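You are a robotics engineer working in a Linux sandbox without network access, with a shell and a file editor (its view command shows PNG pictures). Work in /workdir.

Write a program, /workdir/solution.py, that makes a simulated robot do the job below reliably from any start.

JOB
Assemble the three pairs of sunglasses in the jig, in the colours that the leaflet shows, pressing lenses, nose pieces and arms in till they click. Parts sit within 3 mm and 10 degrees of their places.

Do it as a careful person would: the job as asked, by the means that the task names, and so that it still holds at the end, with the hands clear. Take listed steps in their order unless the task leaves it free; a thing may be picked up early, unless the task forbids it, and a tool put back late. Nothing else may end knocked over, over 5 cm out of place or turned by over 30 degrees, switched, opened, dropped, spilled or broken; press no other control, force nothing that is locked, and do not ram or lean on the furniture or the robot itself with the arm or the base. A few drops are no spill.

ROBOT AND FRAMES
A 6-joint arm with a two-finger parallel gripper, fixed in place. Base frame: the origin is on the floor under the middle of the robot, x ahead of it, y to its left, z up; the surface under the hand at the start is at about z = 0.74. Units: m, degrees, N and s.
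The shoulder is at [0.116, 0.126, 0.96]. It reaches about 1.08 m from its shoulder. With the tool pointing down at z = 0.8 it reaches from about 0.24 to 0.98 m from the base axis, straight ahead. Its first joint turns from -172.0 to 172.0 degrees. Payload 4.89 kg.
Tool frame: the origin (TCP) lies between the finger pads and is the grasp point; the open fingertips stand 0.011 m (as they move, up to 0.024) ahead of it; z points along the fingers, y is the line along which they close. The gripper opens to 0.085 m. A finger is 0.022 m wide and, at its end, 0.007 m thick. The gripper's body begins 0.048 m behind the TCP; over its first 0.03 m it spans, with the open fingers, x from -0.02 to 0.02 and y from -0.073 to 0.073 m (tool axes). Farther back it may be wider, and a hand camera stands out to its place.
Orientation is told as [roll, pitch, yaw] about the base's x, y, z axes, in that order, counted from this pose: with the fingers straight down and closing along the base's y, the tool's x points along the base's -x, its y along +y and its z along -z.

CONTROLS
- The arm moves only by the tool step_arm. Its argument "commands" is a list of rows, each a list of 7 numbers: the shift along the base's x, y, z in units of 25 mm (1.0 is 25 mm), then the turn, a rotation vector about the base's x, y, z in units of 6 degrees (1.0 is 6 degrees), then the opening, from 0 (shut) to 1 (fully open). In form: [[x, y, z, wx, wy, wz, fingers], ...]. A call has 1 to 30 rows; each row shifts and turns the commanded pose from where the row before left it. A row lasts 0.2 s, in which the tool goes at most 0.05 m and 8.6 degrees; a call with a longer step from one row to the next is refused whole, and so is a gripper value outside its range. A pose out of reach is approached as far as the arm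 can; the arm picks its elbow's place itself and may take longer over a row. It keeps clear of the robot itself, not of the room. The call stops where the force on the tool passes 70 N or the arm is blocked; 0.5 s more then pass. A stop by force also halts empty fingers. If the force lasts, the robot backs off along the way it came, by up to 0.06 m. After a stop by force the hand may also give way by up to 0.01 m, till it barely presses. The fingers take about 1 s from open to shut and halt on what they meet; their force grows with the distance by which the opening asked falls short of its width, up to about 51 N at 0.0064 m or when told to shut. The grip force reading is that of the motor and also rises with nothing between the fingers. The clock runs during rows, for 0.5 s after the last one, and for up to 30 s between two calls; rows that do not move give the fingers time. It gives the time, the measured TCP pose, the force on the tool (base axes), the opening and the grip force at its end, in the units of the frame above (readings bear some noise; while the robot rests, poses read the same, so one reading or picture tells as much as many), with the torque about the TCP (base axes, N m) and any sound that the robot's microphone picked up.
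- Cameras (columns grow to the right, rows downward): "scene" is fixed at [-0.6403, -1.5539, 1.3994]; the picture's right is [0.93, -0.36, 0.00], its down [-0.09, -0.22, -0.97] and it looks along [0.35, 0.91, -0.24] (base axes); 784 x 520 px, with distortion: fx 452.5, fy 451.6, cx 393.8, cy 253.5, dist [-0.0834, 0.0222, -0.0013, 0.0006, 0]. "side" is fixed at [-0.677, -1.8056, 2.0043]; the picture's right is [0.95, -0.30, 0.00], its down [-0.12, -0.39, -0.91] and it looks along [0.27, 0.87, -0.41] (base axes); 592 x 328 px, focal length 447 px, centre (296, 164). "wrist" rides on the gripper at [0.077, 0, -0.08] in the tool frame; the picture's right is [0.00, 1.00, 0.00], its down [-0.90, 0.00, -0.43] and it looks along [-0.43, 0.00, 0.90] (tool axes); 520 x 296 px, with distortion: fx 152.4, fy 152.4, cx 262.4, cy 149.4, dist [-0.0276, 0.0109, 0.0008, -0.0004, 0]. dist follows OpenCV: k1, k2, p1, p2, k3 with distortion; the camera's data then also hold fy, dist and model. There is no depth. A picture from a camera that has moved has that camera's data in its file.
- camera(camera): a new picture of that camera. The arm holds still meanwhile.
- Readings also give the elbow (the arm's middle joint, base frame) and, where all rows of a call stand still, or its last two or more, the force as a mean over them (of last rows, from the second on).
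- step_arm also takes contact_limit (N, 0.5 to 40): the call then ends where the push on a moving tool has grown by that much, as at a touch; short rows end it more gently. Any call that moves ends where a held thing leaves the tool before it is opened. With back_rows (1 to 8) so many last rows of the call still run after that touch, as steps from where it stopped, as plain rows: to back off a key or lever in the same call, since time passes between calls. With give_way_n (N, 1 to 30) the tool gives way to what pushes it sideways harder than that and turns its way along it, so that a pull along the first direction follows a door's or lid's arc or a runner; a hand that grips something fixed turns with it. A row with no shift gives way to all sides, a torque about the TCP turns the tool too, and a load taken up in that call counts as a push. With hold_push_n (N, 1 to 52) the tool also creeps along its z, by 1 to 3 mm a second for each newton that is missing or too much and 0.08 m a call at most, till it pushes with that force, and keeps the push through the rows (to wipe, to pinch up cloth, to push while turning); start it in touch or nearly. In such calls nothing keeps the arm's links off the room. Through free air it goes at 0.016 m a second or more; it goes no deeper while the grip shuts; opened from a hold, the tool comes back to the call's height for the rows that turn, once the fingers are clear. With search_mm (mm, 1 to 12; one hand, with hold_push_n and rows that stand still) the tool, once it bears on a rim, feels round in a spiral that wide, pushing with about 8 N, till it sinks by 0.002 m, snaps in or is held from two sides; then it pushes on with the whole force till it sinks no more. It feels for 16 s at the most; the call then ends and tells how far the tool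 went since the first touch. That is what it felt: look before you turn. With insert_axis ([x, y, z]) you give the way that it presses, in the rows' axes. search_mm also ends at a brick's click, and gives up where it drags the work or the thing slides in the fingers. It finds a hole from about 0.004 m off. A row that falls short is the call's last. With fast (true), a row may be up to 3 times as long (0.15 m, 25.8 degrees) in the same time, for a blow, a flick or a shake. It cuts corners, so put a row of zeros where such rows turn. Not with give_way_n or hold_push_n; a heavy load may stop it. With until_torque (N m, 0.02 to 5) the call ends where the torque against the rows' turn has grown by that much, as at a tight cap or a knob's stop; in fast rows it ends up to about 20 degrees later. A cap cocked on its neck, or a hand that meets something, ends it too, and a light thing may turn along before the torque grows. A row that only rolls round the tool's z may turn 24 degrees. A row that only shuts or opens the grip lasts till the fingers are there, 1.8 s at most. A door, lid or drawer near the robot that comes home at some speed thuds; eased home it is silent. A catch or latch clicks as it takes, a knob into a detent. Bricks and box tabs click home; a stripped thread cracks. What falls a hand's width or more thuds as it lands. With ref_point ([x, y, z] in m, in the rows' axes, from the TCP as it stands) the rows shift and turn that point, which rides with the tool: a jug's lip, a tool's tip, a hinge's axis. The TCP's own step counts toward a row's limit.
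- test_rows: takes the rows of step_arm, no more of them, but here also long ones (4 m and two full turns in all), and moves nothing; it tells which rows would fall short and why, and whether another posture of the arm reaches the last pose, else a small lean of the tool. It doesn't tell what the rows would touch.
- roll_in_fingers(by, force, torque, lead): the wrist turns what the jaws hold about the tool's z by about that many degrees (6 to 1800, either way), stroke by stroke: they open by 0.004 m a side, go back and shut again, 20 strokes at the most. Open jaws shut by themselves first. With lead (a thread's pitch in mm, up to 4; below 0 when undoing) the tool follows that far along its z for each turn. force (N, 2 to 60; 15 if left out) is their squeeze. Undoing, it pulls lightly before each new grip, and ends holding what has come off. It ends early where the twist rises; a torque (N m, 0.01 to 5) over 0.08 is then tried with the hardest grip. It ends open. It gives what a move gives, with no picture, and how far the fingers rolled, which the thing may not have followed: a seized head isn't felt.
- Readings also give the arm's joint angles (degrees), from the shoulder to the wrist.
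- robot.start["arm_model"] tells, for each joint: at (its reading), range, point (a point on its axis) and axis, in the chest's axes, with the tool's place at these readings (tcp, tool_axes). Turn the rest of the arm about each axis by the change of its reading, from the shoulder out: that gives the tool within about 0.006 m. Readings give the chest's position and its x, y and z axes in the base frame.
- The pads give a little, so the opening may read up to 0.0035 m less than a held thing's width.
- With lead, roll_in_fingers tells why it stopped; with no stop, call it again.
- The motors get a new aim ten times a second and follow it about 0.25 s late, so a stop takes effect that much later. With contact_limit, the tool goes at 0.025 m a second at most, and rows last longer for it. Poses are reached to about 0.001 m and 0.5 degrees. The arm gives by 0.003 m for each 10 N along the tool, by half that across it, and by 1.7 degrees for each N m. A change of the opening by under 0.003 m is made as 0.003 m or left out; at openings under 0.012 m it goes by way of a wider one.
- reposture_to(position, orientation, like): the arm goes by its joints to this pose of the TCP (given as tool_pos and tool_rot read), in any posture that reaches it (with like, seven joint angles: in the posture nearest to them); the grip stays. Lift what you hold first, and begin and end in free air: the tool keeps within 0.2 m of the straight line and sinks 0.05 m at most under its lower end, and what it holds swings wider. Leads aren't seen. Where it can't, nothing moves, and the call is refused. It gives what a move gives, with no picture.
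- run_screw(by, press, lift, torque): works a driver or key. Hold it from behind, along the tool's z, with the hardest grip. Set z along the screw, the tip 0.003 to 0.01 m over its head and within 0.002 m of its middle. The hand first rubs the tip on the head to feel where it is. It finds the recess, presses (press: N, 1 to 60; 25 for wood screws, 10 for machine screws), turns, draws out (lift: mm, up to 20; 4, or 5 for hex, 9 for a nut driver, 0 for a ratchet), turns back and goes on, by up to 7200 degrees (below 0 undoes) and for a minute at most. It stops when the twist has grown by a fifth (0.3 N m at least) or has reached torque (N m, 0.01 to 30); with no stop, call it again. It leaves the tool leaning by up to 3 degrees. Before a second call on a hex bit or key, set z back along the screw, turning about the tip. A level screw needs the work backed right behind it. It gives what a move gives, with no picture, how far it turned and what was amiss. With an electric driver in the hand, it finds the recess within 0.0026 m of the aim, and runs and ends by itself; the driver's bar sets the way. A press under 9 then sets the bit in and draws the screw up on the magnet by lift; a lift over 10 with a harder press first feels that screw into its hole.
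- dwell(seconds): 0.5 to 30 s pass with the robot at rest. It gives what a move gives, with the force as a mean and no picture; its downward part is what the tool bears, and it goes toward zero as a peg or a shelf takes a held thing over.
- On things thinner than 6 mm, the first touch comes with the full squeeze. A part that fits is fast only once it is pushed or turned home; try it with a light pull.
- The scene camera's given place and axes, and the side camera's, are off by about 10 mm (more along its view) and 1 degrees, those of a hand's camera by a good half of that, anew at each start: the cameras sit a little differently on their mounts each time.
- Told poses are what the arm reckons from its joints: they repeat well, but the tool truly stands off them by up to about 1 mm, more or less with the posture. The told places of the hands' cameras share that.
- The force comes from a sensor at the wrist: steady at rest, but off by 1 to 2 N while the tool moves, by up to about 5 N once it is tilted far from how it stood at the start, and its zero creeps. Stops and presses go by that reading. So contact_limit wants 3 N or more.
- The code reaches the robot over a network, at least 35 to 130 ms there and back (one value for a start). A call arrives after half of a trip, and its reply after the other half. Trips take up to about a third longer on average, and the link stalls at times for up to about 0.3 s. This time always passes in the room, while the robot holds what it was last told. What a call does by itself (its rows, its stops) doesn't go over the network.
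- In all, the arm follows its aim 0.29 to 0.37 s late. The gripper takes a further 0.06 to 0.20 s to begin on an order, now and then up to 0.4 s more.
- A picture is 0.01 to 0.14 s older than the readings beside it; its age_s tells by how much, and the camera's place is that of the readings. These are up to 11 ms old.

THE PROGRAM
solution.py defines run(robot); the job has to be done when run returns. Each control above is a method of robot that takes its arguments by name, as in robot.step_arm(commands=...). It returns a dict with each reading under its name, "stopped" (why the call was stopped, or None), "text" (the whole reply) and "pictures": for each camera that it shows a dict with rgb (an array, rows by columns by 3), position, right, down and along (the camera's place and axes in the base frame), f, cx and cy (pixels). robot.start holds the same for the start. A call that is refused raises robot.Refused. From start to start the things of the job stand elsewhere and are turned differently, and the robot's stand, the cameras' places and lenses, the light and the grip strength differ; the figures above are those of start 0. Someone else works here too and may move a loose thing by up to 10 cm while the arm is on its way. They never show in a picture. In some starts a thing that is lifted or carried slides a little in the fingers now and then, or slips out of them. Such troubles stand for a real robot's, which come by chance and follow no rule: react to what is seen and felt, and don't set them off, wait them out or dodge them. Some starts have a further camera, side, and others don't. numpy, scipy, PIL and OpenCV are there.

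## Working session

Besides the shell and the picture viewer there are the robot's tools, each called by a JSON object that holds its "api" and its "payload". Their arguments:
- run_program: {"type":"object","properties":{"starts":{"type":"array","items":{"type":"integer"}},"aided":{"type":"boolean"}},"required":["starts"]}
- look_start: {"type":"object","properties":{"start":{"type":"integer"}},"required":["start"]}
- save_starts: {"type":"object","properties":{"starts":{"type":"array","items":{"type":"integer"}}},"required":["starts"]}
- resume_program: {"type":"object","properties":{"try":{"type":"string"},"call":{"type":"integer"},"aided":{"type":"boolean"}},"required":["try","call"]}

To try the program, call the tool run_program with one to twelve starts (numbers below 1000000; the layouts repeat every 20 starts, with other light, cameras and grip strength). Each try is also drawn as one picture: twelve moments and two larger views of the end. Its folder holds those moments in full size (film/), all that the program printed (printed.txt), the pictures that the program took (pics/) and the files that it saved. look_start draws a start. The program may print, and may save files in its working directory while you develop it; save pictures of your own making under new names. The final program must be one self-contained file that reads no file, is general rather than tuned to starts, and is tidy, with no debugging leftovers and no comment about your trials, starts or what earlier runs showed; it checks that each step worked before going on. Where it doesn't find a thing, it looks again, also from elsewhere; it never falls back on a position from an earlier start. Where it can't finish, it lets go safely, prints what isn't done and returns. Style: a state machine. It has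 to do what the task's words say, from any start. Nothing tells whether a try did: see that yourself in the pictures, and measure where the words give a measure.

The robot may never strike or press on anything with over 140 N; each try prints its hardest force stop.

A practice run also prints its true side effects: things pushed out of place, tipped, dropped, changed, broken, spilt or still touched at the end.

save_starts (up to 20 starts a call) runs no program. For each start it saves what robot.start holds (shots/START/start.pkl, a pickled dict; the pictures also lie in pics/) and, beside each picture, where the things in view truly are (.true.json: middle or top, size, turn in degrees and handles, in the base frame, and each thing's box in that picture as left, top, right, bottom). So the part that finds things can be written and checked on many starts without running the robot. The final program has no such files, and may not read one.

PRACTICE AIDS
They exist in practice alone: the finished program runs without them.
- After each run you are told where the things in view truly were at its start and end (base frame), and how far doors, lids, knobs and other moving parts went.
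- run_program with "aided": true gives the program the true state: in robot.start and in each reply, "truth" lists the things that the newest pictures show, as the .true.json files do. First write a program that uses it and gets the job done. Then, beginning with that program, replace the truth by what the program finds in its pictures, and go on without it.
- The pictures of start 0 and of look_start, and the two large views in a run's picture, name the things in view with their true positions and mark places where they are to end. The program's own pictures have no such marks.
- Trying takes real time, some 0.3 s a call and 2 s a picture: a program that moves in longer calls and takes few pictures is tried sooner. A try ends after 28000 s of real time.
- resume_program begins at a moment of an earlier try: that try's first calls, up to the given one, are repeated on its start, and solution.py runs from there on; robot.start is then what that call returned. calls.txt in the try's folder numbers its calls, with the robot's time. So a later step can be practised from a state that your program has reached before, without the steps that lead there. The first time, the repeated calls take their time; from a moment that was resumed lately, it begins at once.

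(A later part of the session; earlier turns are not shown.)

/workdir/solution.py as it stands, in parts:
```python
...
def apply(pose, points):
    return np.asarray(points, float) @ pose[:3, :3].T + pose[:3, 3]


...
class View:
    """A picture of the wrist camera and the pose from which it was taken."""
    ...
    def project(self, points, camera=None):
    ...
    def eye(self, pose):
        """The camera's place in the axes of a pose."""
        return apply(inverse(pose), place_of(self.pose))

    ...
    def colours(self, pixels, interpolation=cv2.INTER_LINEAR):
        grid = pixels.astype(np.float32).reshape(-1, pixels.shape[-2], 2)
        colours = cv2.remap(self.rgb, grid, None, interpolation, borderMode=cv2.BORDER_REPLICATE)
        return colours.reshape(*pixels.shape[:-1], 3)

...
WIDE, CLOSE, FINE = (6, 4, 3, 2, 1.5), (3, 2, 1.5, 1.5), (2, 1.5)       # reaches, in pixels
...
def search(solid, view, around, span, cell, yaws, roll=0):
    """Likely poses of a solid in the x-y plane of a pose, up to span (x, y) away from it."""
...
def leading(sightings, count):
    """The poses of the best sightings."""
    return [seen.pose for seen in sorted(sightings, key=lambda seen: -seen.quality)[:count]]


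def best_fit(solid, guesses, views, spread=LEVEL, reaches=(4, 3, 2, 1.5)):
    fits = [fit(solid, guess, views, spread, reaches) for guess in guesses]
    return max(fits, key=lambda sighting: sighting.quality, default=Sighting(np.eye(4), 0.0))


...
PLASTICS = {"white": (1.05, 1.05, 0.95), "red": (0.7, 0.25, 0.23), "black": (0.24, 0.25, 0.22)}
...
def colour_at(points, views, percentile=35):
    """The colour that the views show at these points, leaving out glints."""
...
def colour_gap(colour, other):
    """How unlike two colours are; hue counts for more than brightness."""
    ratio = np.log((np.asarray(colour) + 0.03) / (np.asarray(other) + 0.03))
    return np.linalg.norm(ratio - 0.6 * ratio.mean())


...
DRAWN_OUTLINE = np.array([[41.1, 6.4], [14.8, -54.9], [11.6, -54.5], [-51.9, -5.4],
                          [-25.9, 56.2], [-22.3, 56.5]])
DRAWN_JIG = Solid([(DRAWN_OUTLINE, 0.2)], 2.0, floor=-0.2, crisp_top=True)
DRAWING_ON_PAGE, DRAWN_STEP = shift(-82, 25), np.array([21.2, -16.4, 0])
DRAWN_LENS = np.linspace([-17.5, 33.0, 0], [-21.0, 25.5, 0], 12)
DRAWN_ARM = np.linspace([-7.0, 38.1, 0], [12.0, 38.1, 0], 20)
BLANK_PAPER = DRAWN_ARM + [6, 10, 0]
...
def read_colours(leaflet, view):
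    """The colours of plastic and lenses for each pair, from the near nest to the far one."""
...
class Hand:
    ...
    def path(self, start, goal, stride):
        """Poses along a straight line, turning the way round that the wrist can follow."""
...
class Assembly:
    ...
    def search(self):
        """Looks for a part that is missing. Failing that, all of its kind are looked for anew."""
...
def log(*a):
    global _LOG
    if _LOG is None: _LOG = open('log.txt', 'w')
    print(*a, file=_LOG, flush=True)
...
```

View /workdir/v/a.png

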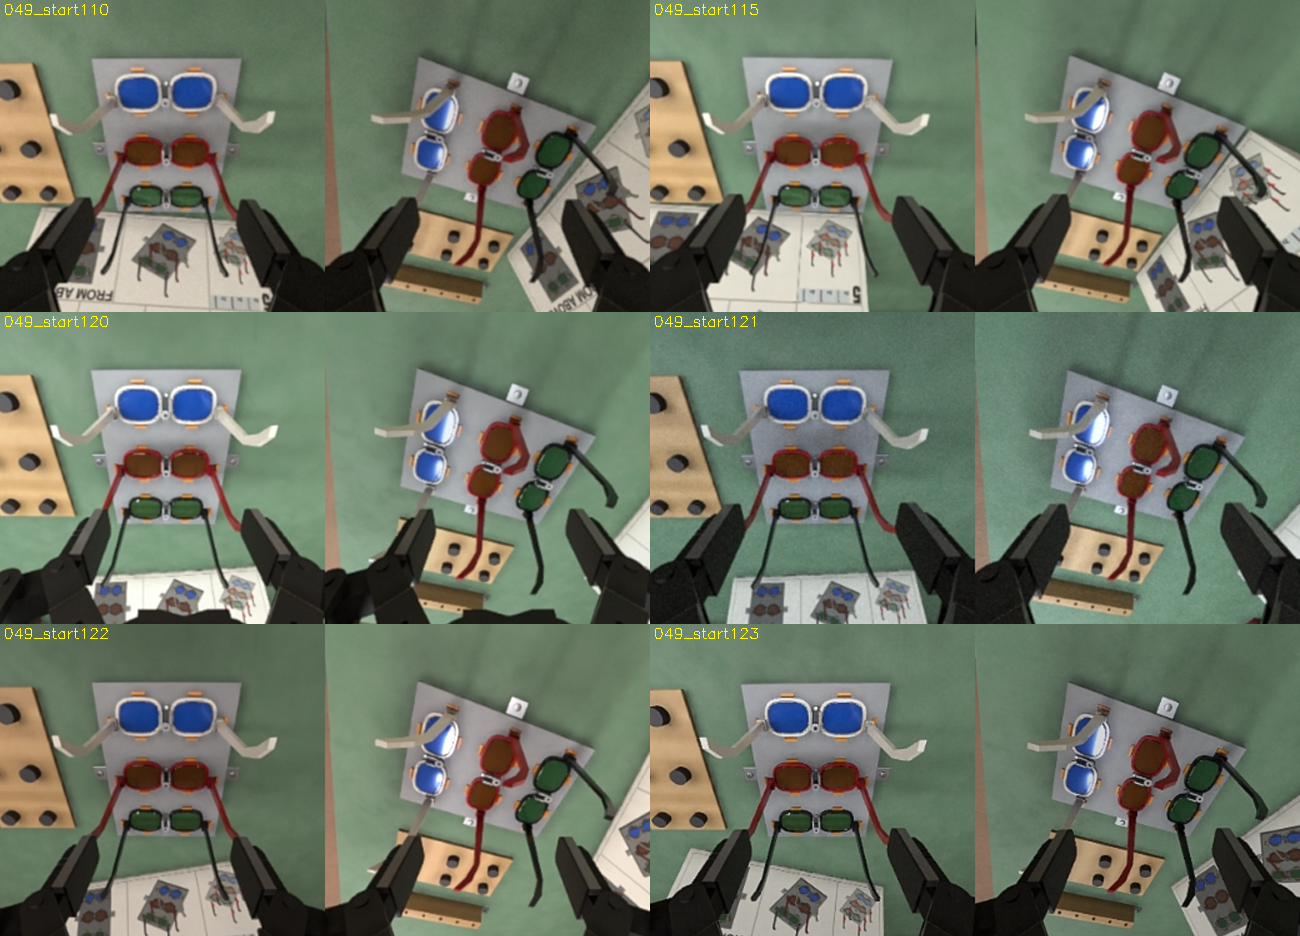

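```bash
cd /workdir && sed -n 432,483p runs/049_start120/log.txt | cut -c1-170; cat src/20_vision.py
```

```text
[1198s c796] check red arm of pair 2
[1198s c796] choose red arm of pair 2
[1198s c796] locate black arm of pair 3
   look #170 arm [ 639.3 -510.5  812.8] 24 
      black [2.4 2.7 1.8] q0.95 [ 639.1 -499.9  744.9] y-171.9 t89.7 
[1204s c801] plan black arm of pair 3
   grip [  2. 119.   0.] y116.6 t90.0 4.0 17 0.0 True False take [ 639.8 -506.5  863.7] y89.6 t2.3
[1204s c801] pick black arm of pair 3
   feel False [ 640.9 -506.4  863.8] y89.8 t2.3 [ 1.  -0.2  1.2] miss [-157.5 -451.8   85.2]
   grip 0.0 -> 4.0 44.9N [ 640.7 -506.3  863.7] y89.8 t2.2 [ 0.8 -0.6  1.7]
[1224s c808] gauge black arm of pair 3
   feel True [ 633.5 -247.2  858. ] y0.3 t0.3 [0.2 0.4 1.7] miss [-162.8 -193.7  -15.6]
   fit sight_held arm #171 q0.98 [ 635.4 -247.6  760. ] y-89.9 t0.4 d[ 0.  -0.2  0. ] r[-0.3 -0.  -0. ] 
   fit sight_held arm #171 q0.99 [ 634.6 -247.6  760. ] y-89.9 t0.5 d[-0.8 -0.  -0. ] r[-0.   0.5 -0. ] 
[1234s c813] align black arm of pair 3
   fit align frame #172 q0.85 [ 789.6 -120.2  750.4] y-90.2 t0.0 d[-0.1 -0.2  0. ] r[ 0.   0.  -0.2] 
[1238s c816] set_in black arm of pair 3
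   feel True [796.2 -53.4 879. ] y0.3 t0.7 [ 0.7 -0.3  1.3] miss [ 0.9 -0.3  6.2]
   push (5, 12) None [796.5 -53.4 879. ] y0.3 t0.7 peak [0.  0.2 7.2] miss [ 1.2 -0.3  6.2] 
   feel True [795.2 -53.5 879. ] y0.3 t0.6 [ 0.7 -0.5  1.4] miss [-0.3 -0.4  6.2]
   push (5, 12) None [795.5 -53.4 879. ] y0.3 t0.7 peak [ 0.2 -0.2  7.3] miss [ 0.2 -0.3  6.2] 
   feel True [796.1 -53.2 878.9] y0.3 t0.6 [0.4 0.2 1.7] miss [ 0.6 -0.1  6.1]
   push (5, 12) None [796.3 -53.2 878.9] y0.3 t0.6 peak [-0.2  0.3  7.4] miss [ 0.8 -0.1  6.1] 
   feel True [795.1 -53.1 879. ] y0.3 t0.6 [ 0.1 -0.2  2.3] miss [-0.4 -0.   6.2]
   push (5, 12) None [795.4 -53.1 879. ] y0.3 t0.7 peak [ 0.1 -0.3  8. ] miss [ 0.1 -0.   6.2] 
   feel True [795.2 -52.3 879. ] y0.3 t0.6 [0.8 0.  1.3] miss [-0.3  0.8  6.2]
   push (5, 12) None [795.2 -52.4 879. ] y0.3 t0.6 peak [-0.3  0.   7.3] miss [-0.3  0.7  6.2] 
   feel True [795.1 -53.2 879. ] y0.3 t0.6 [ 0.9 -0.2  2. ] miss [-0.4 -0.1  6.2]
   push (5, 12) None [794.7 -53.2 879. ] y0.3 t0.6 peak [ 0.8 -0.4  8. ] miss [-0.8 -0.1  6.2] 
   feel True [794.9 -52.6 878.9] y0.3 t0.6 [ 0.6 -1.   1.7] miss [-0.6  0.5  6.1]
   push (5, 12) None [795.1 -52.6 878.9] y0.3 t0.7 peak [ 0.  -0.9  7.8] miss [-0.2  0.5  6.1] 
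   feel True [794.9 -53.4 879. ] y0.3 t0.6 [0.8 0.3 1.3] miss [-0.6 -0.3  6.2]
   push (5, 12) None [795.1 -53.6 879. ] y0.3 t0.7 peak [0.1 0.3 7.7] miss [-0.2 -0.5  6.2] 
   feel True [797.2 -53.7 879. ] y0.3 t0.6 [0.4 0.  1.6] miss [ 1.7 -0.6  6.2]
   push (5, 12) None [797.2 -53.5 879. ] y0.3 t0.6 peak [-0.4  0.2  7.8] miss [ 1.7 -0.4  6.2] 
   feel True [794.8 -53.2 878.8] y0.3 t0.6 [ 1.  -0.7  1.6] miss [-0.7 -0.1  6. ]
   push (5, 12) None [794.8 -53.2 878.8] y0.3 t0.6 peak [-0.1 -0.4  7.5] miss [-0.7 -0.1  6. ] 
   feel True [796.2 -52.1 878.9] y0.3 t0.6 [0.1 0.3 1.4] miss [0.7 1.  6.1]
   push (5, 12) None [796.2 -51.4 879. ] y0.3 t0.7 peak [-0.5  0.4  7.2] miss [0.7 1.5 6.2] 
   feel True [794.9 -53.7 879.2] y0.3 t0.6 [ 0.2 -0.1  1.8] miss [-0.6 -0.6  6.4]
   push (5, 12) None [794.7 -53.5 879.2] y0.3 t0.7 peak [0.3 0.3 9.1] miss [-0.6 -0.4  6.4] 
   feel True [794.7 -52.3 878.8] y0.3 t0.6 [ 0.6 -0.1  1.7] miss [-0.8  0.8  6. ]
   push (5, 12) None [794.2 -52.3 878.8] y0.3 t0.6 peak [ 0.8 -0.4  7.8] miss [-1.3  0.8  6. ] 
   feel True [795.9 -53.7 879. ] y0.3 t0.7 [ 1.3 -0.6  1.7] miss [ 0.6 -0.4  6.2]
   push (5, 12) None [796.  -53.9 879. ] y0.3 t0.7 peak [0.8 0.5 7.6] miss [ 0.7 -0.6  6.2] 
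   SETBACK it doesn't go into its seat
[1352s c928] recover black arm of pair 3
[1353s c929] gauge black arm of pair 3
   feel True [ 632.6 -247.3  862.7] y0.3 t0.6 [1.  0.  1.3] miss [-162.9 -194.2  -10.1]
   fit sight_held arm #173 q0.97 [ 635.  -248.   759.8] y-89.9 t0.6 d[ 0.  -0.5  0. ] r[-0.4 -0.  -0. ] 
   fit sight_held arm #173 q0.99 [ 633.7 -248.   759.8] y-89.9 t0.8 d[-1.3 -0.  -0. ] r[-0.   0.7 -0. ] 
[1360s c934] align black arm of pair 3
# ---------------------------------------------------------------- pictures

def fingertip_reach(opening):
    """How far the fingertips stand ahead of the TCP."""
    return np.interp(opening, [0, 12, 20, 35, 38, 50, 60, 85],
                     [23.9, 24.2, 24.0, 23.0, 22.6, 20.8, 18.7, 10.8])


def hand_boxes(opening):
    """The gripper as boxes (x0, x1, y0, y1, z0, z1) in the tool frame."""
    inner, tip = opening / 2, fingertip_reach(opening)
    half = [(-11, 11, inner, inner + 7.3, tip - 38, tip),
            (-8, 8, inner + 7, inner + 13, tip - 38, tip - 5.5),
            (-14, 14, inner + 2, inner + 24, tip - 62, tip - 32),
            (-18, 18, inner + 2, inner + 34, -48, tip - 44),
            (-20, 20, 0, 73, -75, -46)]
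    return [(x0, x1, side * y0, side * y1, z0, z1)
            for x0, x1, y0, y1, z0, z1 in half for side in SIDES]


def box_corners(boxes):
    ends = np.array(list(itertools.product((0, 1), repeat=3)))
    return np.reshape(boxes, (-1, 3, 2))[:, range(3), ends]


class View:
    """A picture of the wrist camera and the pose from which it was taken."""

    def __init__(self, picture, tool, opening, correction):
        self.rgb = np.asarray(picture["rgb"], np.float32)
        self.focal = np.array([picture["f"], picture.get("fy", picture["f"])])
        self.centre = np.array([picture["cx"], picture["cy"]])
        self.distortion = np.array(picture.get("dist", np.zeros(5)), float)
        self.told = shift(*np.array(picture["position"]) * 1000)
        axes = np.array([picture["right"], picture["down"], picture["along"]]).T
        self.told[:3, :3] = Rotation.from_matrix(axes).as_matrix()
        self.tool, self.opening = tool, opening
        self.correct(correction)

    def correct(self, correction):
        """Sets the camera's true pose, and marks the pixels that the gripper leaves free."""
        self.pose = self.told @ correction
        self.free = np.zeros(self.rgb.shape[:2], np.float32)
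        self.free[3:-2, 2:-2] = 1
        for corners in box_corners(hand_boxes(self.opening)):
            self.cover(apply(self.tool, corners))
        return self

    def cover(self, corners):
        """Leaves out the pixels behind a convex body."""
        hull = cv2.convexHull(np.round(self.project(corners)).astype(np.int32))
        cv2.fillConvexPoly(self.free, hull, 0)
        cv2.polylines(self.free, [hull], True, 0, 3)

    def discount(self, points):
        """Gives less weight to the pixels along edges that are known to be of something else."""
        known = np.zeros_like(self.free)
        for pixel in np.round(self.project(points)).astype(int).tolist():
            cv2.circle(known, pixel, 2, 0.5, -1)
        self.free = np.minimum(self.free, 1 - known)

    def project(self, points, camera=None):
        camera = self.pose if camera is None else camera
        local = (points - camera[:3, 3]) @ camera[:3, :3]
        depth = np.maximum(local[..., 2], 5.0)
        x, y = local[..., 0] / depth, local[..., 1] / depth
        k1, k2, p1, p2, k3 = self.distortion
        r2 = np.minimum(x * x + y * y, 5.0)
        gain = 1 + r2 * (k1 + r2 * (k2 + r2 * k3))
        bent = np.stack([x * gain + 2 * p1 * x * y + p2 * (r2 + 2 * x * x),
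                         y * gain + 2 * p2 * x * y + p1 * (r2 + 2 * y * y)], -1)
        return self.centre + self.focal * bent

    def tinted(self, tint, others):
        """The same view, showing only how much of a tint each pixel has that the others lack."""
        _, sizes, axes = np.linalg.svd(unit(np.array(others)), full_matrices=False)
        own = tint - axes[sizes > 0.1].T @ axes[sizes > 0.1] @ tint
        view, share = copy.copy(self), np.maximum(100 * self.rgb @ own / (own @ own), 0)
        view.rgb = np.dstack(3 * [share.astype(np.float32)])
        view.free = self.free * ~ndimage.binary_dilation(self.rgb.max(2) > 240, iterations=3)
        return view

    def eye(self, pose):
        """The camera's place in the axes of a pose."""
        return apply(inverse(pose), place_of(self.pose))

    def fingertips(self):
        return self.tool @ shift(z=fingertip_reach(self.opening) - 3)

    def colours(self, pixels, interpolation=cv2.INTER_LINEAR):
        grid = pixels.astype(np.float32).reshape(-1, pixels.shape[-2], 2)
        colours = cv2.remap(self.rgb, grid, None, interpolation, borderMode=cv2.BORDER_REPLICATE)
        return colours.reshape(*pixels.shape[:-1], 3)

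    def weights(self, pixels):
        rows, columns = self.free.shape
        cells = np.round(pixels).astype(int)
        return self.free[cells[..., 1].clip(0, rows - 1), cells[..., 0].clip(0, columns - 1)]

    def shows(self, pixels):
        return self.weights(pixels) > 0


# ---------------------------------------------------------------- fitting solids to edges

class Trace:
    """The picture's edges that lie next to the outline of a solid at a supposed pose."""

    STEP = 0.25

    def __init__(self, view, edges, pose, reach):
        points, directions = edges
        pixels = view.project(apply(pose, points))
        ahead = view.project(apply(pose, points + 0.1 * directions))
        shown = view.shows(pixels)
        self.view, self.points = view, points[shown]
        self.normals = unit(ahead - pixels)[shown][:, ::-1] * [1, -1]
        self.pixels, self.strength = pixels[shown], view.weights(pixels[shown])
        if shown.any():
            self.snap_to_edges(reach)

    def snap_to_edges(self, reach):
        offsets = np.arange(-reach - 1.5, reach + 1.51, self.STEP)
        across = self.pixels[:, None] + self.normals[:, None] * offsets[:, None]
        along = self.normals[:, None, ::-1] * [0.6, -0.6]
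        profile = sum(self.view.colours(across + k * along, cv2.INTER_CUBIC)
                      for k in (-1, 0, 1)) / 3
        slope = ndimage.gaussian_filter1d(profile, 0.5 / self.STEP, axis=1, order=1) / self.STEP
        slope = np.linalg.norm(slope, axis=2)
        peaks = (slope > np.roll(slope, 1, 1)) & (slope >= np.roll(slope, -1, 1))
        appeal = np.sqrt(slope) * peaks * (abs(offsets) <= reach) / (1 + (offsets / reach) ** 2)
        each, best = np.arange(len(slope)), appeal.argmax(1).clip(1, len(offsets) - 2)
        before, top, after = (slope[each, best + k] for k in (-1, 0, 1))
        fraction = (0.5 * (after - before) / np.maximum(2 * top - before - after, 1e-6)).clip(-1, 1)
        self.pixels = self.pixels + self.normals * (offsets[best] + fraction * self.STEP)[:, None]
        self.strength *= (appeal.max(1) > 0) * top ** 2 / (top ** 2 + 6.0 ** 2)

    def misses(self, pose, camera=None):
        """By how many pixels each point of the outline misses its edge."""
        pixels = self.view.project(apply(pose, self.points), camera)
        return ((pixels - self.pixels) * self.normals).sum(1)

    def support(self, pose):
        return self.strength / (1 + (self.misses(pose) / 0.7) ** 4)


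def robust_solve(misses, strength, start, spread, scale):
    """Gauss-Newton with outliers weighted down; spread tells how far each number may be from 0."""
    values, free = start.copy(), np.flatnonzero(spread)
    prior = np.diag(1 / np.asarray(spread, float)[free] ** 2)
    first = misses(values)
    jacobian = np.array([misses(values + 0.02 * np.eye(len(values))[k]) - first
                         for k in free]).T / 0.02
    for _ in range(6):
        error = first + jacobian @ (values - start)[free]
        weighted = jacobian.T * strength / (1 + (error / scale) ** 2) ** 2
        values[free] -= np.linalg.solve(weighted @ jacobian + prior,
                                        weighted @ error + prior @ values[free])
    return values


@dataclass
class Sighting:
    pose: np.ndarray
    quality: float          # the share of the outline that the pictures confirm


LEVEL = (20, 20, 0, 0, 0, 20)
AFLOAT = (20, 20, 20, 0, 0, 20)
LOOSE = (20, 20, 20, 30, 30, 20)
STEADY = (1, 1, 0, 0, 0, 1)
WIDE, CLOSE, FINE = (6, 4, 3, 2, 1.5), (3, 2, 1.5, 1.5), (2, 1.5)       # reaches, in pixels


def fit(solid, guess, views, spread=LEVEL, reaches=(4, 3, 2, 1.5), axes=None):
    """Moves a solid from a guessed pose until its outline lies on the edges in the views.

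    spread tells how far it may shift and turn in the given axes, by default those of the base.
    """
    axes = shift(*guess[:3, 3]) if axes is None else axes
    offset, change, pose, traced = inverse(axes) @ guess, np.zeros(6), guess, None
    for reach in reaches:
        if traced is None or abs(change - traced).max() > 2:
            edges = [solid.edges_from(view.eye(pose)) for view in views]
            traced = change
        traces = [Trace(view, shown, pose, reach) for view, shown in zip(views, edges)]

        def misses(values):
            return np.concatenate([trace.misses(moved(axes, values) @ offset) for trace in traces])

        strength = np.concatenate([trace.strength for trace in traces])
        change = robust_solve(misses, strength, change, spread, 0.6 * reach)
        pose = moved(axes, change) @ offset
    support = np.concatenate([trace.support(pose) for trace in traces])
    expected = sum(len(points) for points, _ in edges)
    return Sighting(pose, support.sum() / max(len(support), 0.35 * expected, 1))


def edge_map(view, grid):
    """The edges on a grid of points, as complex numbers whose angle is twice their direction."""
    pixels = view.project(grid)
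    plan = cv2.GaussianBlur(view.colours(pixels), (0, 0), 0.7)
    down, right = np.gradient(plan, axis=(0, 1))
    edges = ((right + 1j * down) ** 2).sum(2)
    edges *= view.weights(pixels) / (abs(edges) + 7.0 ** 2)
    return cv2.GaussianBlur(np.dstack([edges.real, edges.imag]).astype(np.float32), (0, 0), 0.7)


def match(edges, cells, directions, margin):
    """How well an outline agrees with an edge map, wherever it is put within the map's margin."""
    cells = np.round(cells).astype(int) + margin
    doubled = -(directions[:, :2] @ [1, 1j]) ** 2 / len(cells)
    pattern = np.zeros((2 * margin + 1, 2 * margin + 1, 2), np.float32)
    np.add.at(pattern, (cells[:, 1], cells[:, 0]), np.c_[doubled.real, doubled.imag])
    return cv2.matchTemplate(edges, pattern, cv2.TM_CCORR)


def search(solid, view, around, span, cell, yaws, roll=0):
    """Likely poses of a solid in the x-y plane of a pose, up to span (x, y) away from it."""
    points, directions = solid.plan(roll)
    margin = int(np.linalg.norm(points[:, :2], axis=1).max() / cell) + 2
    xs, ys = (cell * np.arange(-(half // cell) - margin, half // cell + margin + 1)
              for half in span)
    grid = np.stack(np.broadcast_arrays(xs, ys[:, None], solid.face), -1)
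    edges = edge_map(view, apply(around, grid))
    best_score, best_yaw = -1.0, 0.0
    for yaw in yaws:
        turned = turn(z=yaw)
        score = match(edges, apply(turned, points) / cell, apply(turned, directions), margin)
        best_yaw = np.where(score > best_score, yaw, best_yaw)
        best_score = np.maximum(score, best_score)
    peaks = (best_score == ndimage.maximum_filter(best_score, 9)) & (best_score > 0.15)
    centred = shift(*-apply(turn(y=roll), solid.middle)[:2]) @ turn(y=roll)
    return [Sighting(around @ shift(xs[column + margin], ys[row + margin])
                     @ turn(z=best_yaw[row, column]) @ centred, best_score[row, column])
            for row, column in np.argwhere(peaks)]


def search_space(solid, views, spot, span, turns):
    """For each turn of a small solid, its likeliest place around a spot by all the views."""
    margin, rises = int(solid.radius) + 1, np.arange(-10, 11, 2)
    steps = np.arange(-span - margin, span + margin + 1)
    maps = [edge_map(view, spot + np.stack(np.broadcast_arrays(steps, steps[:, None], 0), -1))
            for view in views]
    for turned in turns:
        pose, score = turned @ shift(*-solid.middle), 0
        for view, edges in zip(views, maps):
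            points, directions = solid.edges_from(view.eye(shift(*spot) @ pose))
            x, y, z = place_of(view.pose) - spot
            cast = np.array([[1, 0], [0, 1], [-x / z, -y / z]])
            level = match(edges, (apply(pose, points) @ cast).clip(-margin, margin),
                          unit(apply(turned, directions) @ cast), margin)
            score += np.array([np.roll(level, (round(rise * y / z), round(rise * x / z)), (0, 1))
                               for rise in rises]) / len(views)
        layer, row, column = np.unravel_index(score.argmax(), score.shape)
        yield Sighting(shift(*spot + [column - span, row - span, rises[layer]]) @ pose, score.max())


def leading(sightings, count):
    """The poses of the best sightings."""
    return [seen.pose for seen in sorted(sightings, key=lambda seen: -seen.quality)[:count]]


def best_fit(solid, guesses, views, spread=LEVEL, reaches=(4, 3, 2, 1.5)):
    fits = [fit(solid, guess, views, spread, reaches) for guess in guesses]
    return max(fits, key=lambda sighting: sighting.quality, default=Sighting(np.eye(4), 0.0))


# ---------------------------------------------------------------- colours

# Red, green and blue as shares of those of the jig's grey plate.
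PLASTICS = {"white": (1.05, 1.05, 0.95), "red": (0.7, 0.25, 0.23), "black": (0.24, 0.25, 0.22)}
TINTS = {"blue": (0.26, 0.53, 1.1), "brown": (0.6, 0.36, 0.17), "green": (0.27, 0.5, 0.28)}


def colour_at(points, views, percentile=35):
    """The colour that the views show at these points, leaving out glints."""
    samples = [np.full(3, 255.0)]
    for view in views:
        pixels = view.project(points)
        samples.append(view.colours(pixels)[view.shows(pixels)])
    return np.percentile(np.vstack(samples), percentile, axis=0)


def colour_gap(colour, other):
    """How unlike two colours are; hue counts for more than brightness."""
    ratio = np.log((np.asarray(colour) + 0.03) / (np.asarray(other) + 0.03))
    return np.linalg.norm(ratio - 0.6 * ratio.mean())


def colour_name(colour, palette):
    return min(palette, key=lambda name: colour_gap(colour, palette[name]), default="")


def has_hue(colour, model):
    """Whether a colour is the model's, only lighter or darker and a little more or less vivid."""
    hue, wanted = (logs - logs.mean() for logs in np.log(np.add([colour, model], 0.03)))
    vividness = np.clip(hue @ wanted / (wanted @ wanted + 1e-9), 0.7, 1.6)
    return np.linalg.norm(hue - vividness * wanted) < 0.19


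def shading(solid, pose, view, grey):
    """How well a picture follows the shades of a grey solid, and how far it is from grey there."""
    facing = solid.exposure(solid.bearing(view.eye(pose)))
    pixels = view.project(apply(pose, solid.skin[facing > 0]))
    probes = pixels[::3]
    blur = np.exp(-cdist(probes, pixels, "sqeuclidean") / 1.3) * facing[facing > 0]
    cover = blur.sum(1)
    inner = (cover > 0.75 * np.percentile(cover, 80)) & view.shows(probes)
    if inner.sum() < 10:
        return 0.0, 0.0
    expected = (blur @ solid.shades(pose[2, :3])[facing > 0] / cover)[inner]
    colours = view.colours(probes[inner]) / grey
    agreement = unit(expected - expected.mean()) @ unit(colours.mean(1) - colours.mean())
    return agreement, np.log(colours + 0.1).std(1).mean()
```

```bash
cd /workdir && export OMP_NUM_THREADS=1 OPENBLAS_NUM_THREADS=1 PYTHONPATH=$PYTHONPATH:dev:.; cat > dev/leaf_margin.py <<'E'
import glob,pickle,sys,os,cv2,itertools
import numpy as np
import solution as S
from solution import *
np.set_printoptions(precision=2,suppress=True,linewidth=170)
def shots(run):
    for f in sorted(glob.glob(run+'/shots*.pk'))[:1]:
        with open(f,'rb') as h:
            while True:
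                try: yield pickle.load(h)
                except EOFError: break
def margins(colours,palette):
    light = np.exp(np.log(np.add(colours, 1e-3)).mean() - np.log(list(palette.values())).mean())
    (gap, names), (next_gap, _), *_ = sorted((sum(colour_gap(seen / light, palette[name]) for seen, name in zip(colours, order)), order) for order in itertools.permutations(palette))
    out.append((round(gap,2),round(next_gap-gap,2),''.join(n[:3] for n in names), np.array(colours).ravel()))
    return names
S.named_once_each=margins
ims=[]
for run in sorted(glob.glob('runs/*')):
    if not os.path.exists(run+'/bench.pk'): continue
    b=pickle.load(open(run+'/bench.pk','rb'))
    for s in shots(run):
        if 'read_leaflet' in s['tag']:
            T=np.eye(4);T[:3,:3]=s['R'];T[:3,3]=s['p']*1000
            v=View(s['pic'],T,s['opening']*1000,s['corr']); out=[]
            try: read_colours(b['leaflet'],v)
            except Exception as e: out.append(e)
            print(run[5:],[o[:3] for o in out], out[0][3])
E
python dev/leaf_margin.py; ls runs/038_start105/pics | head -40 | tr '\n' ' '
```

```text
033_start17 [(np.float64(0.97), np.float64(0.42), 'whiredbla'), (np.float64(0.72), np.float64(1.05), 'blubrogre')] [0.54 0.53 0.51 0.32 0.22 0.21 0.25 0.25 0.24]
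000_scene.json 000_scene.png 000_side.json 000_side.png 000_wrist.json 000_wrist.png 003_wrist.json 003_wrist.png 008_wrist.json 008_wrist.png 010_wrist.json 010_wrist.png 013_wrist.json 013_wrist.png 015_wrist.json 015_wrist.png 018_wrist.json 018_wrist.png 020_wrist.json 020_wrist.png 023_wrist.json 023_wrist.png 030_wrist.json 030_wrist.png 033_wrist.json 033_wrist.png 035_wrist.json 035_wrist.png 038_wrist.json 038_wrist.png 040_wrist.json 040_wrist.png 044_wrist.json 044_wrist.png 046_wrist.json 046_wrist.png 050_wrist.json 050_wrist.png 052_wrist.json 052_wrist.png 
```

```bash
cd /workdir && export OMP_NUM_THREADS=1 OPENBLAS_NUM_THREADS=1 PYTHONPATH=$PYTHONPATH:dev:.; ls runs | tr '\n' ' '; ls runs/049_start121; python - <<'E'
import pickle
with open('runs/049_start121/shots00.pk','rb') as h:
    for i in range(50):
        print(i,pickle.load(h)['tag'],end='; ')
E
```

```text
002_start7 003_start0 004_start0 004_start18 004_start7 005_start0 006_start0 007_start0 008_start0 009_start0 010_start0 011_start15 012_start0 012_start1 012_start2 012_start3 012_start4 012_start5 012_start6 012_start7 012_start8 012_start9 013_start10 013_start11 013_start12 013_start13 013_start14 013_start16 013_start17 013_start18 013_start19 014_start9 015_start2 015_start9 016_start9 017_start9 018_start9 019_start9 020_start9 021_start0 021_start1 021_start2 021_start9 022_start2 023_start9 024_start9 025_start9 026_start9 027_start0 028_start0 029_start1 029_start3 029_start4 029_start5 029_start6 029_start7 030_start10 030_start11 030_start12 030_start13 030_start8 030_start9 031_start11 032_start11 033_start14 033_start15 033_start16 033_start17 034_start15 035_start15 036_start20 036_start21 036_start22 036_start23 036_start38 036_start39 037_start26 037_start27 037_start28 037_start29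 037_start31 037_start33 038_start104 038_start105 038_start110 038_start112 038_start114 038_start115 039_start110 039_start115 040_start115 040_start41 040_start42 040_start43 040_start46 040_start47 041_start43 042_start41 043_start43 044_start41 045_start43 046_start46 047_start47 048_start42 049_start110 049_start115 049_start120 049_start121 049_start122 049_start123 bench.pk
calls.txt
film
film.png
log.txt
pics
printed.txt
shots00.pk
shots01.pk
shots02.pk
shots03.pk
solution.py
states.pk
0 _run/survey/_view; 1 _run/calibrate/_view; 2 _run/calibrate/_view; 3 _run/calibrate/_view; 4 _run/calibrate/_view; 5 _run/calibrate/_view; 6 _run/calibrate/_view; 7 _run/calibrate/_view; 8 _run/take_stock/_view; 9 _run/take_stock/_view; 10 _run/take_stock/_view; 11 _run/take_stock/_view; 12 _run/take_stock/_view; 13 look_for/view_of/_view; 14 look_for/view_of/_view; 15 look_for/view_of/_view; 16 look_for/view_of/_view; 17 look_for/view_of/_view; 18 look_for/view_of/_view; 19 look_for/view_of/_view; 20 look_for/view_of/_view; 21 look_for/view_of/_view; 22 look_for/view_of/_view; 23 look_for/view_of/_view; 24 look_for/view_of/_view; 25 look_for/view_of/_view; 26 look_for/view_of/_view; 27 look_for/view_of/_view; 28 look_for/view_of/_view; 29 look_for/view_of/_view; 30 look_for/view_of/_view; 31 look_for/view_of/_view; 32 look_for/view_of/_view; 33 look_for/view_of/_view; 34 look_for/view_of/_view; 35 look_for/view_of/_view; 36 look_for/view_of/_view; 37 look_for/view_of/_view; 38 look_for/view_of/_view; 39 look_for/view_of/_view; 40 look_for/view_of/_view; 41 look_for/view_of/_view; 42 look_for/view_of/_view; 43 look_for/view_of/_view; 44 look_for/view_of/_view; 45 look_for/view_of/_view; 46 look_for/view_of/_view; 47 look_for/view_of/_view; 48 look_for/view_of/_view; 49 look_for/view_of/_view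; 
```

```bash
cd /workdir && export OMP_NUM_THREADS=1 OPENBLAS_NUM_THREADS=1 PYTHONPATH=$PYTHONPATH:dev:.; sed -i "s/\[:1\]:/[:2]:/; s/round(gap,2),round(next_gap-gap,2)/float(round(gap,2)),float(round(next_gap-gap,2))/" dev/leaf_margin.py; python dev/leaf_margin.py; for r in runs/049*; do echo $r $(grep -m1 read_leaflet $r/log.txt); done; python - <<'E'
import pickle,glob
for r in ('049_start120','049_start122','037_start26'):
  with open(f'runs/{r}/shots00.pk','rb') as h:
    print([ (i,t) for i in range(50) for t in [pickle.load(h)['tag']] if 'look_for' not in t and i>12][:4])
E
```

```text
030_start11 [(1.04, 0.34, 'whiredbla'), (0.71, 1.04, 'blubrogre')] [0.59 0.59 0.56 0.28 0.17 0.16 0.33 0.32 0.32]
030_start12 [(1.03, 0.56, 'whiredbla'), (0.7, 1.06, 'blubrogre')] [0.5  0.49 0.45 0.39 0.21 0.21 0.32 0.31 0.3 ]
030_start13 [(1.07, 0.41, 'whiredbla'), (0.75, 1.01, 'blubrogre')] [0.56 0.55 0.52 0.39 0.25 0.24 0.33 0.32 0.3 ]
030_start9 [(0.88, 0.59, 'whiredbla'), (0.82, 0.98, 'blubrogre')] [0.63 0.62 0.61 0.37 0.21 0.21 0.29 0.29 0.29]
033_start15 [(1.01, 0.46, 'whiredbla'), (0.76, 0.99, 'blubrogre')] [0.57 0.56 0.54 0.35 0.22 0.23 0.28 0.28 0.28]
033_start17 [(0.97, 0.42, 'whiredbla'), (0.72, 1.05, 'blubrogre')] [0.54 0.53 0.51 0.32 0.22 0.21 0.25 0.25 0.24]
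036_start20 [(0.86, 0.64, 'whiredbla'), (0.73, 1.02, 'blubrogre')] [0.55 0.55 0.52 0.37 0.21 0.2  0.27 0.26 0.25]
036_start21 [(0.9, 0.59, 'whiredbla'), (0.7, 1.04, 'blubrogre')] [0.6  0.59 0.57 0.34 0.18 0.19 0.29 0.28 0.3 ]
036_start22 [(1.03, 0.56, 'whiredbla'), (0.65, 1.06, 'blubrogre')] [0.45 0.44 0.42 0.35 0.2  0.19 0.28 0.28 0.26]
036_start23 [(1.22, 0.25, 'whiredbla'), (0.6, 1.14, 'blubrogre')] [0.54 0.53 0.51 0.36 0.26 0.24 0.35 0.35 0.34]
036_start38 [(0.92, 0.5, 'whiredbla'), (0.74, 1.01, 'blubrogre')] [0.56 0.56 0.54 0.31 0.18 0.18 0.28 0.27 0.27]
036_start39 [(0.78, 0.67, 'whiredbla'), (0.75, 0.96, 'blubrogre')] [0.62 0.61 0.59 0.36 0.21 0.21 0.22 0.23 0.23]
037_start26 [(1.33, 0.16, 'whiredbla'), (0.69, 1.07, 'blubrogre')] [0.53 0.52 0.51 0.32 0.22 0.22 0.41 0.4  0.41]
037_start27 [(0.78, 0.6, 'whiredbla'), (0.61, 1.14, 'blubrogre')] [0.62 0.62 0.61 0.35 0.2  0.18 0.28 0.27 0.25]
037_start29 [(1.05, 0.45, 'whiredbla'), (0.83, 0.95, 'blubrogre')] [0.52 0.52 0.5  0.36 0.22 0.21 0.32 0.31 0.3 ]
037_start31 [(1.39, 0.27, 'whiredbla'), (0.8, 0.95, 'blubrogre')] [0.47 0.46 0.43 0.44 0.32 0.32 0.37 0.37 0.36]
037_start33 [(0.94, 0.5, 'whiredbla'), (0.76, 1.01, 'blubrogre')] [0.56 0.56 0.51 0.36 0.22 0.21 0.29 0.28 0.26]
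039_start110 [(0.91, 0.6, 'whiredbla'), (0.75, 1.03, 'blubrogre')] [0.53 0.52 0.5  0.38 0.21 0.21 0.28 0.26 0.26]
039_start115 [(0.99, 0.51, 'whiredbla'), (0.8, 0.99, 'blubrogre')] [0.57 0.57 0.54 0.38 0.23 0.23 0.3  0.3  0.29]
049_start110 [(0.88, 0.61, 'whiredbla'), (0.83, 0.95, 'blubrogre')] [0.54 0.54 0.52 0.38 0.22 0.21 0.27 0.26 0.24]
049_start115 [(0.95, 0.6, 'whiredbla'), (0.82, 0.97, 'blubrogre')] [0.52 0.52 0.49 0.38 0.22 0.22 0.28 0.27 0.27]
049_start120 [(1.07, 0.35, 'whiredbla'), (0.78, 0.96, 'blubrogre')] [0.58 0.58 0.54 0.34 0.22 0.22 0.32 0.32 0.31]
049_start121 [(1.03, 0.49, 'whiredbla'), (0.72, 1.03, 'blubrogre')] [0.5  0.49 0.47 0.32 0.2  0.22 0.23 0.25 0.25]
049_start122 [(0.99, 0.53, 'whiredbla'), (0.7, 1.01, 'blubrogre')] [0.48 0.47 0.45 0.32 0.18 0.18 0.28 0.27 0.26]
049_start123 [(0.67, 0.71, 'whiredbla'), (0.64, 1.07, 'blubrogre')] [0.6  0.6  0.57 0.31 0.17 0.17 0.2  0.2  0.2 ]
runs/049_start110 [264s c156] read_leaflet
runs/049_start115 [238s c139] read_leaflet
runs/049_start120 [254s c150] read_leaflet
runs/049_start121 [268s c157] read_leaflet
runs/049_start122 [251s c148] read_leaflet
runs/049_start123 [224s c135] read_leaflet
[]
[]
[]
```

```bash
cd /workdir && export OMP_NUM_THREADS=1 OPENBLAS_NUM_THREADS=1 PYTHONPATH=$PYTHONPATH:dev:.; cat > dev/leaf_set.py <<'E'
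import glob,pickle,sys,os,cv2
import numpy as np
from solution import *
def shots(run):
    for f in sorted(glob.glob(run+'/shots*.pk'))[:2]:
        with open(f,'rb') as h:
            while True:
                try: yield pickle.load(h)
                except EOFError: break
out=[]
for run in sorted(glob.glob('runs/*')):
    if not os.path.exists(run+'/bench.pk'): continue
    b=pickle.load(open(run+'/bench.pk','rb'))
    for s in shots(run):
        if 'read_leaflet' in s['tag']:
            T=np.eye(4);T[:3,:3]=s['R'];T[:3,3]=s['p']*1000
            out.append((run[5:],b['leaflet'],(s['pic'],T,s['opening']*1000,s['corr'])))
pickle.dump(out,open('set/leaf.pk','wb'))
E
python dev/leaf_set.py; cat > dev/t2.py <<'E'
import pickle,cv2,numpy as np
from solution import *
ims=[]
for name,leaflet,a in pickle.load(open('set/leaf.pk','rb')):
    if name not in ('037_start26','037_start31','049_start123','036_start23','049_start120','036_start39'): continue
    view=View(*a)
    found = search(DRAWN_JIG, view, leaflet @ DRAWING_ON_PAGE, (50, 50), 1.5, range(-6, 7, 3))
    seen = best_fit(DRAWN_JIG, leading(found, 3), [view], (10, 10, 10, 2, 2, 2), WIDE)
    s=3.2
    xs=np.arange(80,-65,-1/s); ys=np.arange(70,-70,-1/s)
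    g=np.stack(np.broadcast_arrays(xs[:,None],ys,0),-1)
    im=view.colours(view.project(apply(seen.pose,g)),cv2.INTER_CUBIC).clip(0,255).astype(np.uint8)[...,::-1].copy()
    for n in range(3):
        for P in (DRAWN_ARM[[0,-1]],DRAWN_LENS[[0,-1]],BLANK_PAPER[[0,-1]]):
            for p in P+n*DRAWN_STEP: cv2.circle(im,(int((70-p[1])*s),int((80-p[0])*s)),1,(0,255,255),-1)
    for p in DRAWN_OUTLINE: cv2.circle(im,(int((70-p[1])*s),int((80-p[0])*s)),2,(0,0,255),-1)
    cv2.putText(im,f'{name} {seen.quality:.2f}',(3,14),0,0.5,(0,0,255),1); ims.append(im)
cv2.imwrite('v/a.png',np.vstack([np.hstack(ims[:3]),np.hstack(ims[3:])]))
E
python dev/t2.py
```

```text
(no output)
```

View /workdir/v/a.png

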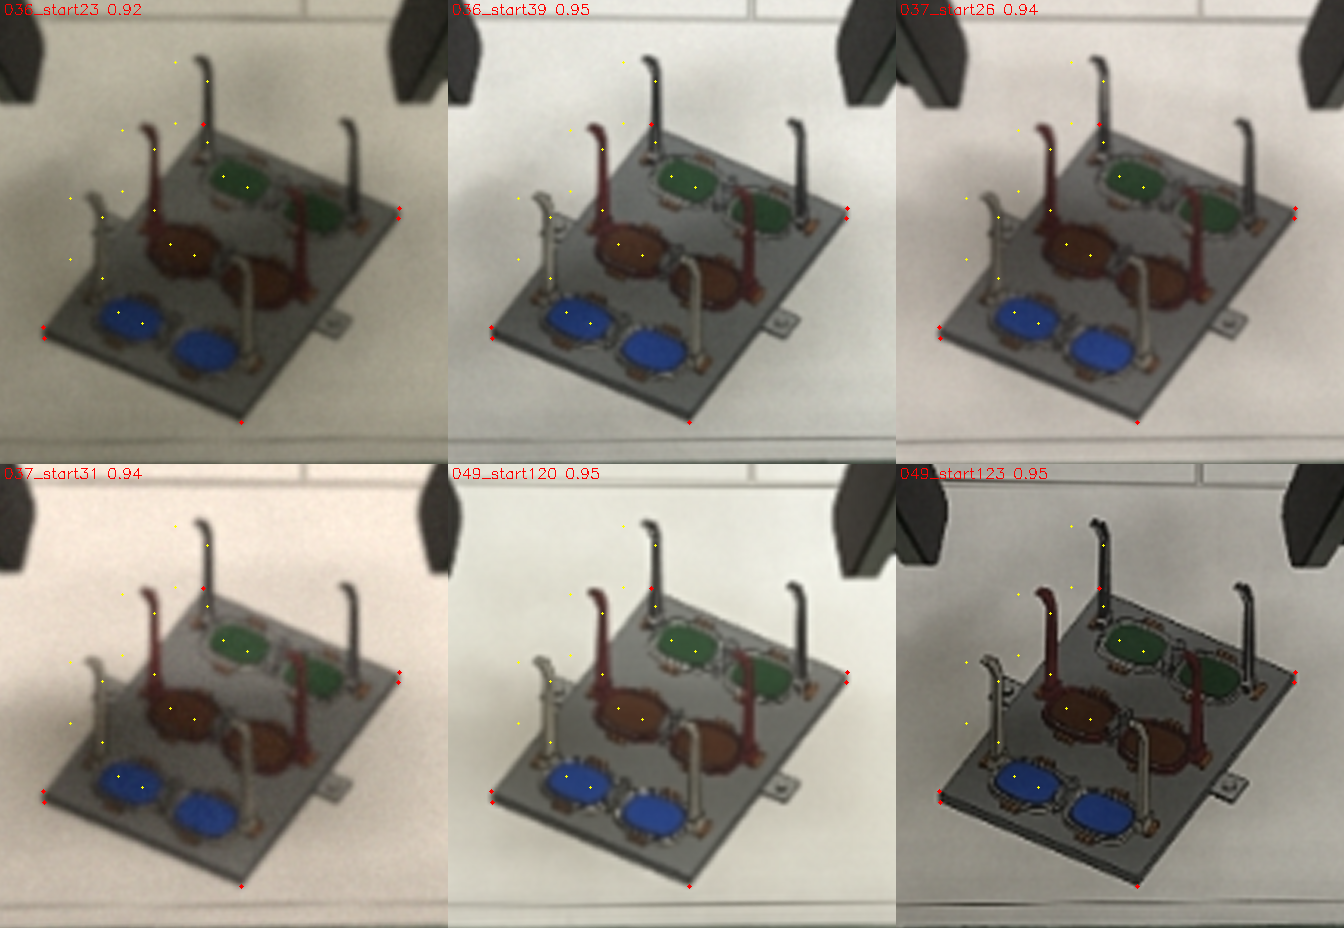

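```bash
cd /workdir && export OMP_NUM_THREADS=1 OPENBLAS_NUM_THREADS=1 PYTHONPATH=$PYTHONPATH:dev:.; cat > dev/t2.py <<'E'
import pickle,cv2,numpy as np,itertools
from solution import *
D=[]
for name,leaflet,a in pickle.load(open('set/leaf.pk','rb')):
    view=View(*a)
    found = search(DRAWN_JIG, view, leaflet @ DRAWING_ON_PAGE, (50, 50), 1.5, range(-6, 7, 3))
    seen = best_fit(DRAWN_JIG, leading(found, 3), [view], (10, 10, 10, 2, 2, 2), WIDE)
    D.append((view,seen.pose))
def margins(colours,palette):
    light = np.exp(np.log(np.add(colours, 1e-3)).mean() - np.log(list(palette.values())).mean())
    (gap, names), (next_gap, _), *_ = sorted((sum(colour_gap(seen / light, palette[name]) for seen, name in zip(colours, order)), order) for order in itertools.permutations(palette))
    return (next_gap-gap)*(1 if names==('white','red','black') else -1)
for x0,x1 in ((-7,12),(-8,4),(-8,8)):
  for both in (0,1):
    for band in ((0,),(0.4,),(-0.4,),(-.5,0,.5),(0,.4,.8)):
      for pc in (50,35):
        P=np.vstack([np.linspace([x0,38.1+b,0],[x1,38.1+b,0],20) for b in band])
        if both: P=np.vstack([P,P+[-19.3,-45.6,0]])
        m=[margins([colour_at(apply(T,P+n*DRAWN_STEP),[v],pc)/colour_at(apply(T,BLANK_PAPER+n*DRAWN_STEP),[v],50) for n in range(3)],PLASTICS) for v,T in D]
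        print(x0,x1,both,band,pc,np.round(np.sort(m)[:3],2),round(np.median(m),2))
E
python dev/t2.py
```

```text
-7 12 0 (0,) 50 [0.2 0.2 0.3] 0.51
-7 12 0 (0,) 35 [0.2 0.3 0.3] 0.55
-7 12 0 (0.4,) 50 [0.2 0.2 0.2] 0.39
-7 12 0 (0.4,) 35 [0.1 0.2 0.2] 0.41
-7 12 0 (-0.4,) 50 [0.1 0.2 0.3] 0.49
-7 12 0 (-0.4,) 35 [0.2 0.2 0.2] 0.55
-7 12 0 (-0.5, 0, 0.5) 50 [0.1 0.2 0.2] 0.46
-7 12 0 (-0.5, 0, 0.5) 35 [0.2 0.2 0.3] 0.54
-7 12 0 (0, 0.4, 0.8) 50 [0.1 0.2 0.2] 0.39
-7 12 0 (0, 0.4, 0.8) 35 [0.2 0.2 0.3] 0.5
-7 12 1 (0,) 50 [0.3 0.3 0.3] 0.49
-7 12 1 (0,) 35 [0.2 0.2 0.3] 0.5
-7 12 1 (0.4,) 50 [0.2 0.2 0.3] 0.44
-7 12 1 (0.4,) 35 [0.1 0.2 0.2] 0.44
-7 12 1 (-0.4,) 50 [0.3 0.3 0.3] 0.47
-7 12 1 (-0.4,) 35 [0.2 0.2 0.2] 0.44
-7 12 1 (-0.5, 0, 0.5) 50 [0.2 0.3 0.3] 0.44
-7 12 1 (-0.5, 0, 0.5) 35 [0.2 0.2 0.2] 0.45
-7 12 1 (0, 0.4, 0.8) 50 [0.2 0.2 0.3] 0.42
-7 12 1 (0, 0.4, 0.8) 35 [0.1 0.2 0.2] 0.44
-8 4 0 (0,) 50 [0.2 0.2 0.3] 0.56
-8 4 0 (0,) 35 [0.2 0.4 0.4] 0.59
-8 4 0 (0.4,) 50 [0.1 0.2 0.3] 0.49
-8 4 0 (0.4,) 35 [0.1 0.3 0.3] 0.53
-8 4 0 (-0.4,) 50 [0.2 0.3 0.3] 0.55
-8 4 0 (-0.4,) 35 [0.1 0.3 0.4] 0.6
-8 4 0 (-0.5, 0, 0.5) 50 [0.2 0.2 0.3] 0.54
-8 4 0 (-0.5, 0, 0.5) 35 [0.2 0.3 0.3] 0.57
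-8 4 0 (0, 0.4, 0.8) 50 [0.1 0.2 0.3] 0.52
-8 4 0 (0, 0.4, 0.8) 35 [0.1 0.2 0.3] 0.54
-8 4 1 (0,) 50 [0.3 0.4 0.4] 0.58
-8 4 1 (0,) 35 [0.2 0.3 0.4] 0.57
-8 4 1 (0.4,) 50 [0.3 0.4 0.4] 0.54
-8 4 1 (0.4,) 35 [0.2 0.3 0.4] 0.51
-8 4 1 (-0.4,) 50 [0.3 0.3 0.4] 0.54
-8 4 1 (-0.4,) 35 [0.2 0.2 0.4] 0.52
-8 4 1 (-0.5, 0, 0.5) 50 [0.3 0.4 0.4] 0.55
-8 4 1 (-0.5, 0, 0.5) 35 [0.2 0.3 0.4] 0.51
-8 4 1 (0, 0.4, 0.8) 50 [0.3 0.4 0.4] 0.5
-8 4 1 (0, 0.4, 0.8) 35 [0.2 0.3 0.4] 0.51
-8 8 0 (0,) 50 [0.2 0.2 0.3] 0.56
-8 8 0 (0,) 35 [0.2 0.3 0.3] 0.59
-8 8 0 (0.4,) 50 [0.1 0.2 0.2] 0.42
-8 8 0 (0.4,) 35 [0.1 0.3 0.3] 0.51
-8 8 0 (-0.4,) 50 [0.2 0.2 0.2] 0.55
-8 8 0 (-0.4,) 35 [0.2 0.3 0.4] 0.58
-8 8 0 (-0.5, 0, 0.5) 50 [0.2 0.2 0.3] 0.51
-8 8 0 (-0.5, 0, 0.5) 35 [0.2 0.3 0.4] 0.57
-8 8 0 (0, 0.4, 0.8) 50 [0.2 0.2 0.2] 0.47
-8 8 0 (0, 0.4, 0.8) 35 [0.1 0.3 0.3] 0.55
-8 8 1 (0,) 50 [0.3 0.4 0.4] 0.54
-8 8 1 (0,) 35 [0.2 0.3 0.4] 0.55
-8 8 1 (0.4,) 50 [0.2 0.3 0.4] 0.51
-8 8 1 (0.4,) 35 [0.2 0.2 0.3] 0.5
-8 8 1 (-0.4,) 50 [0.3 0.4 0.4] 0.5
-8 8 1 (-0.4,) 35 [0.2 0.2 0.3] 0.49
-8 8 1 (-0.5, 0, 0.5) 50 [0.3 0.3 0.4] 0.51
-8 8 1 (-0.5, 0, 0.5) 35 [0.2 0.2 0.4] 0.51
-8 8 1 (0, 0.4, 0.8) 50 [0.2 0.3 0.3] 0.47
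-8 8 1 (0, 0.4, 0.8) 35 [0.2 0.2 0.4] 0.48
```

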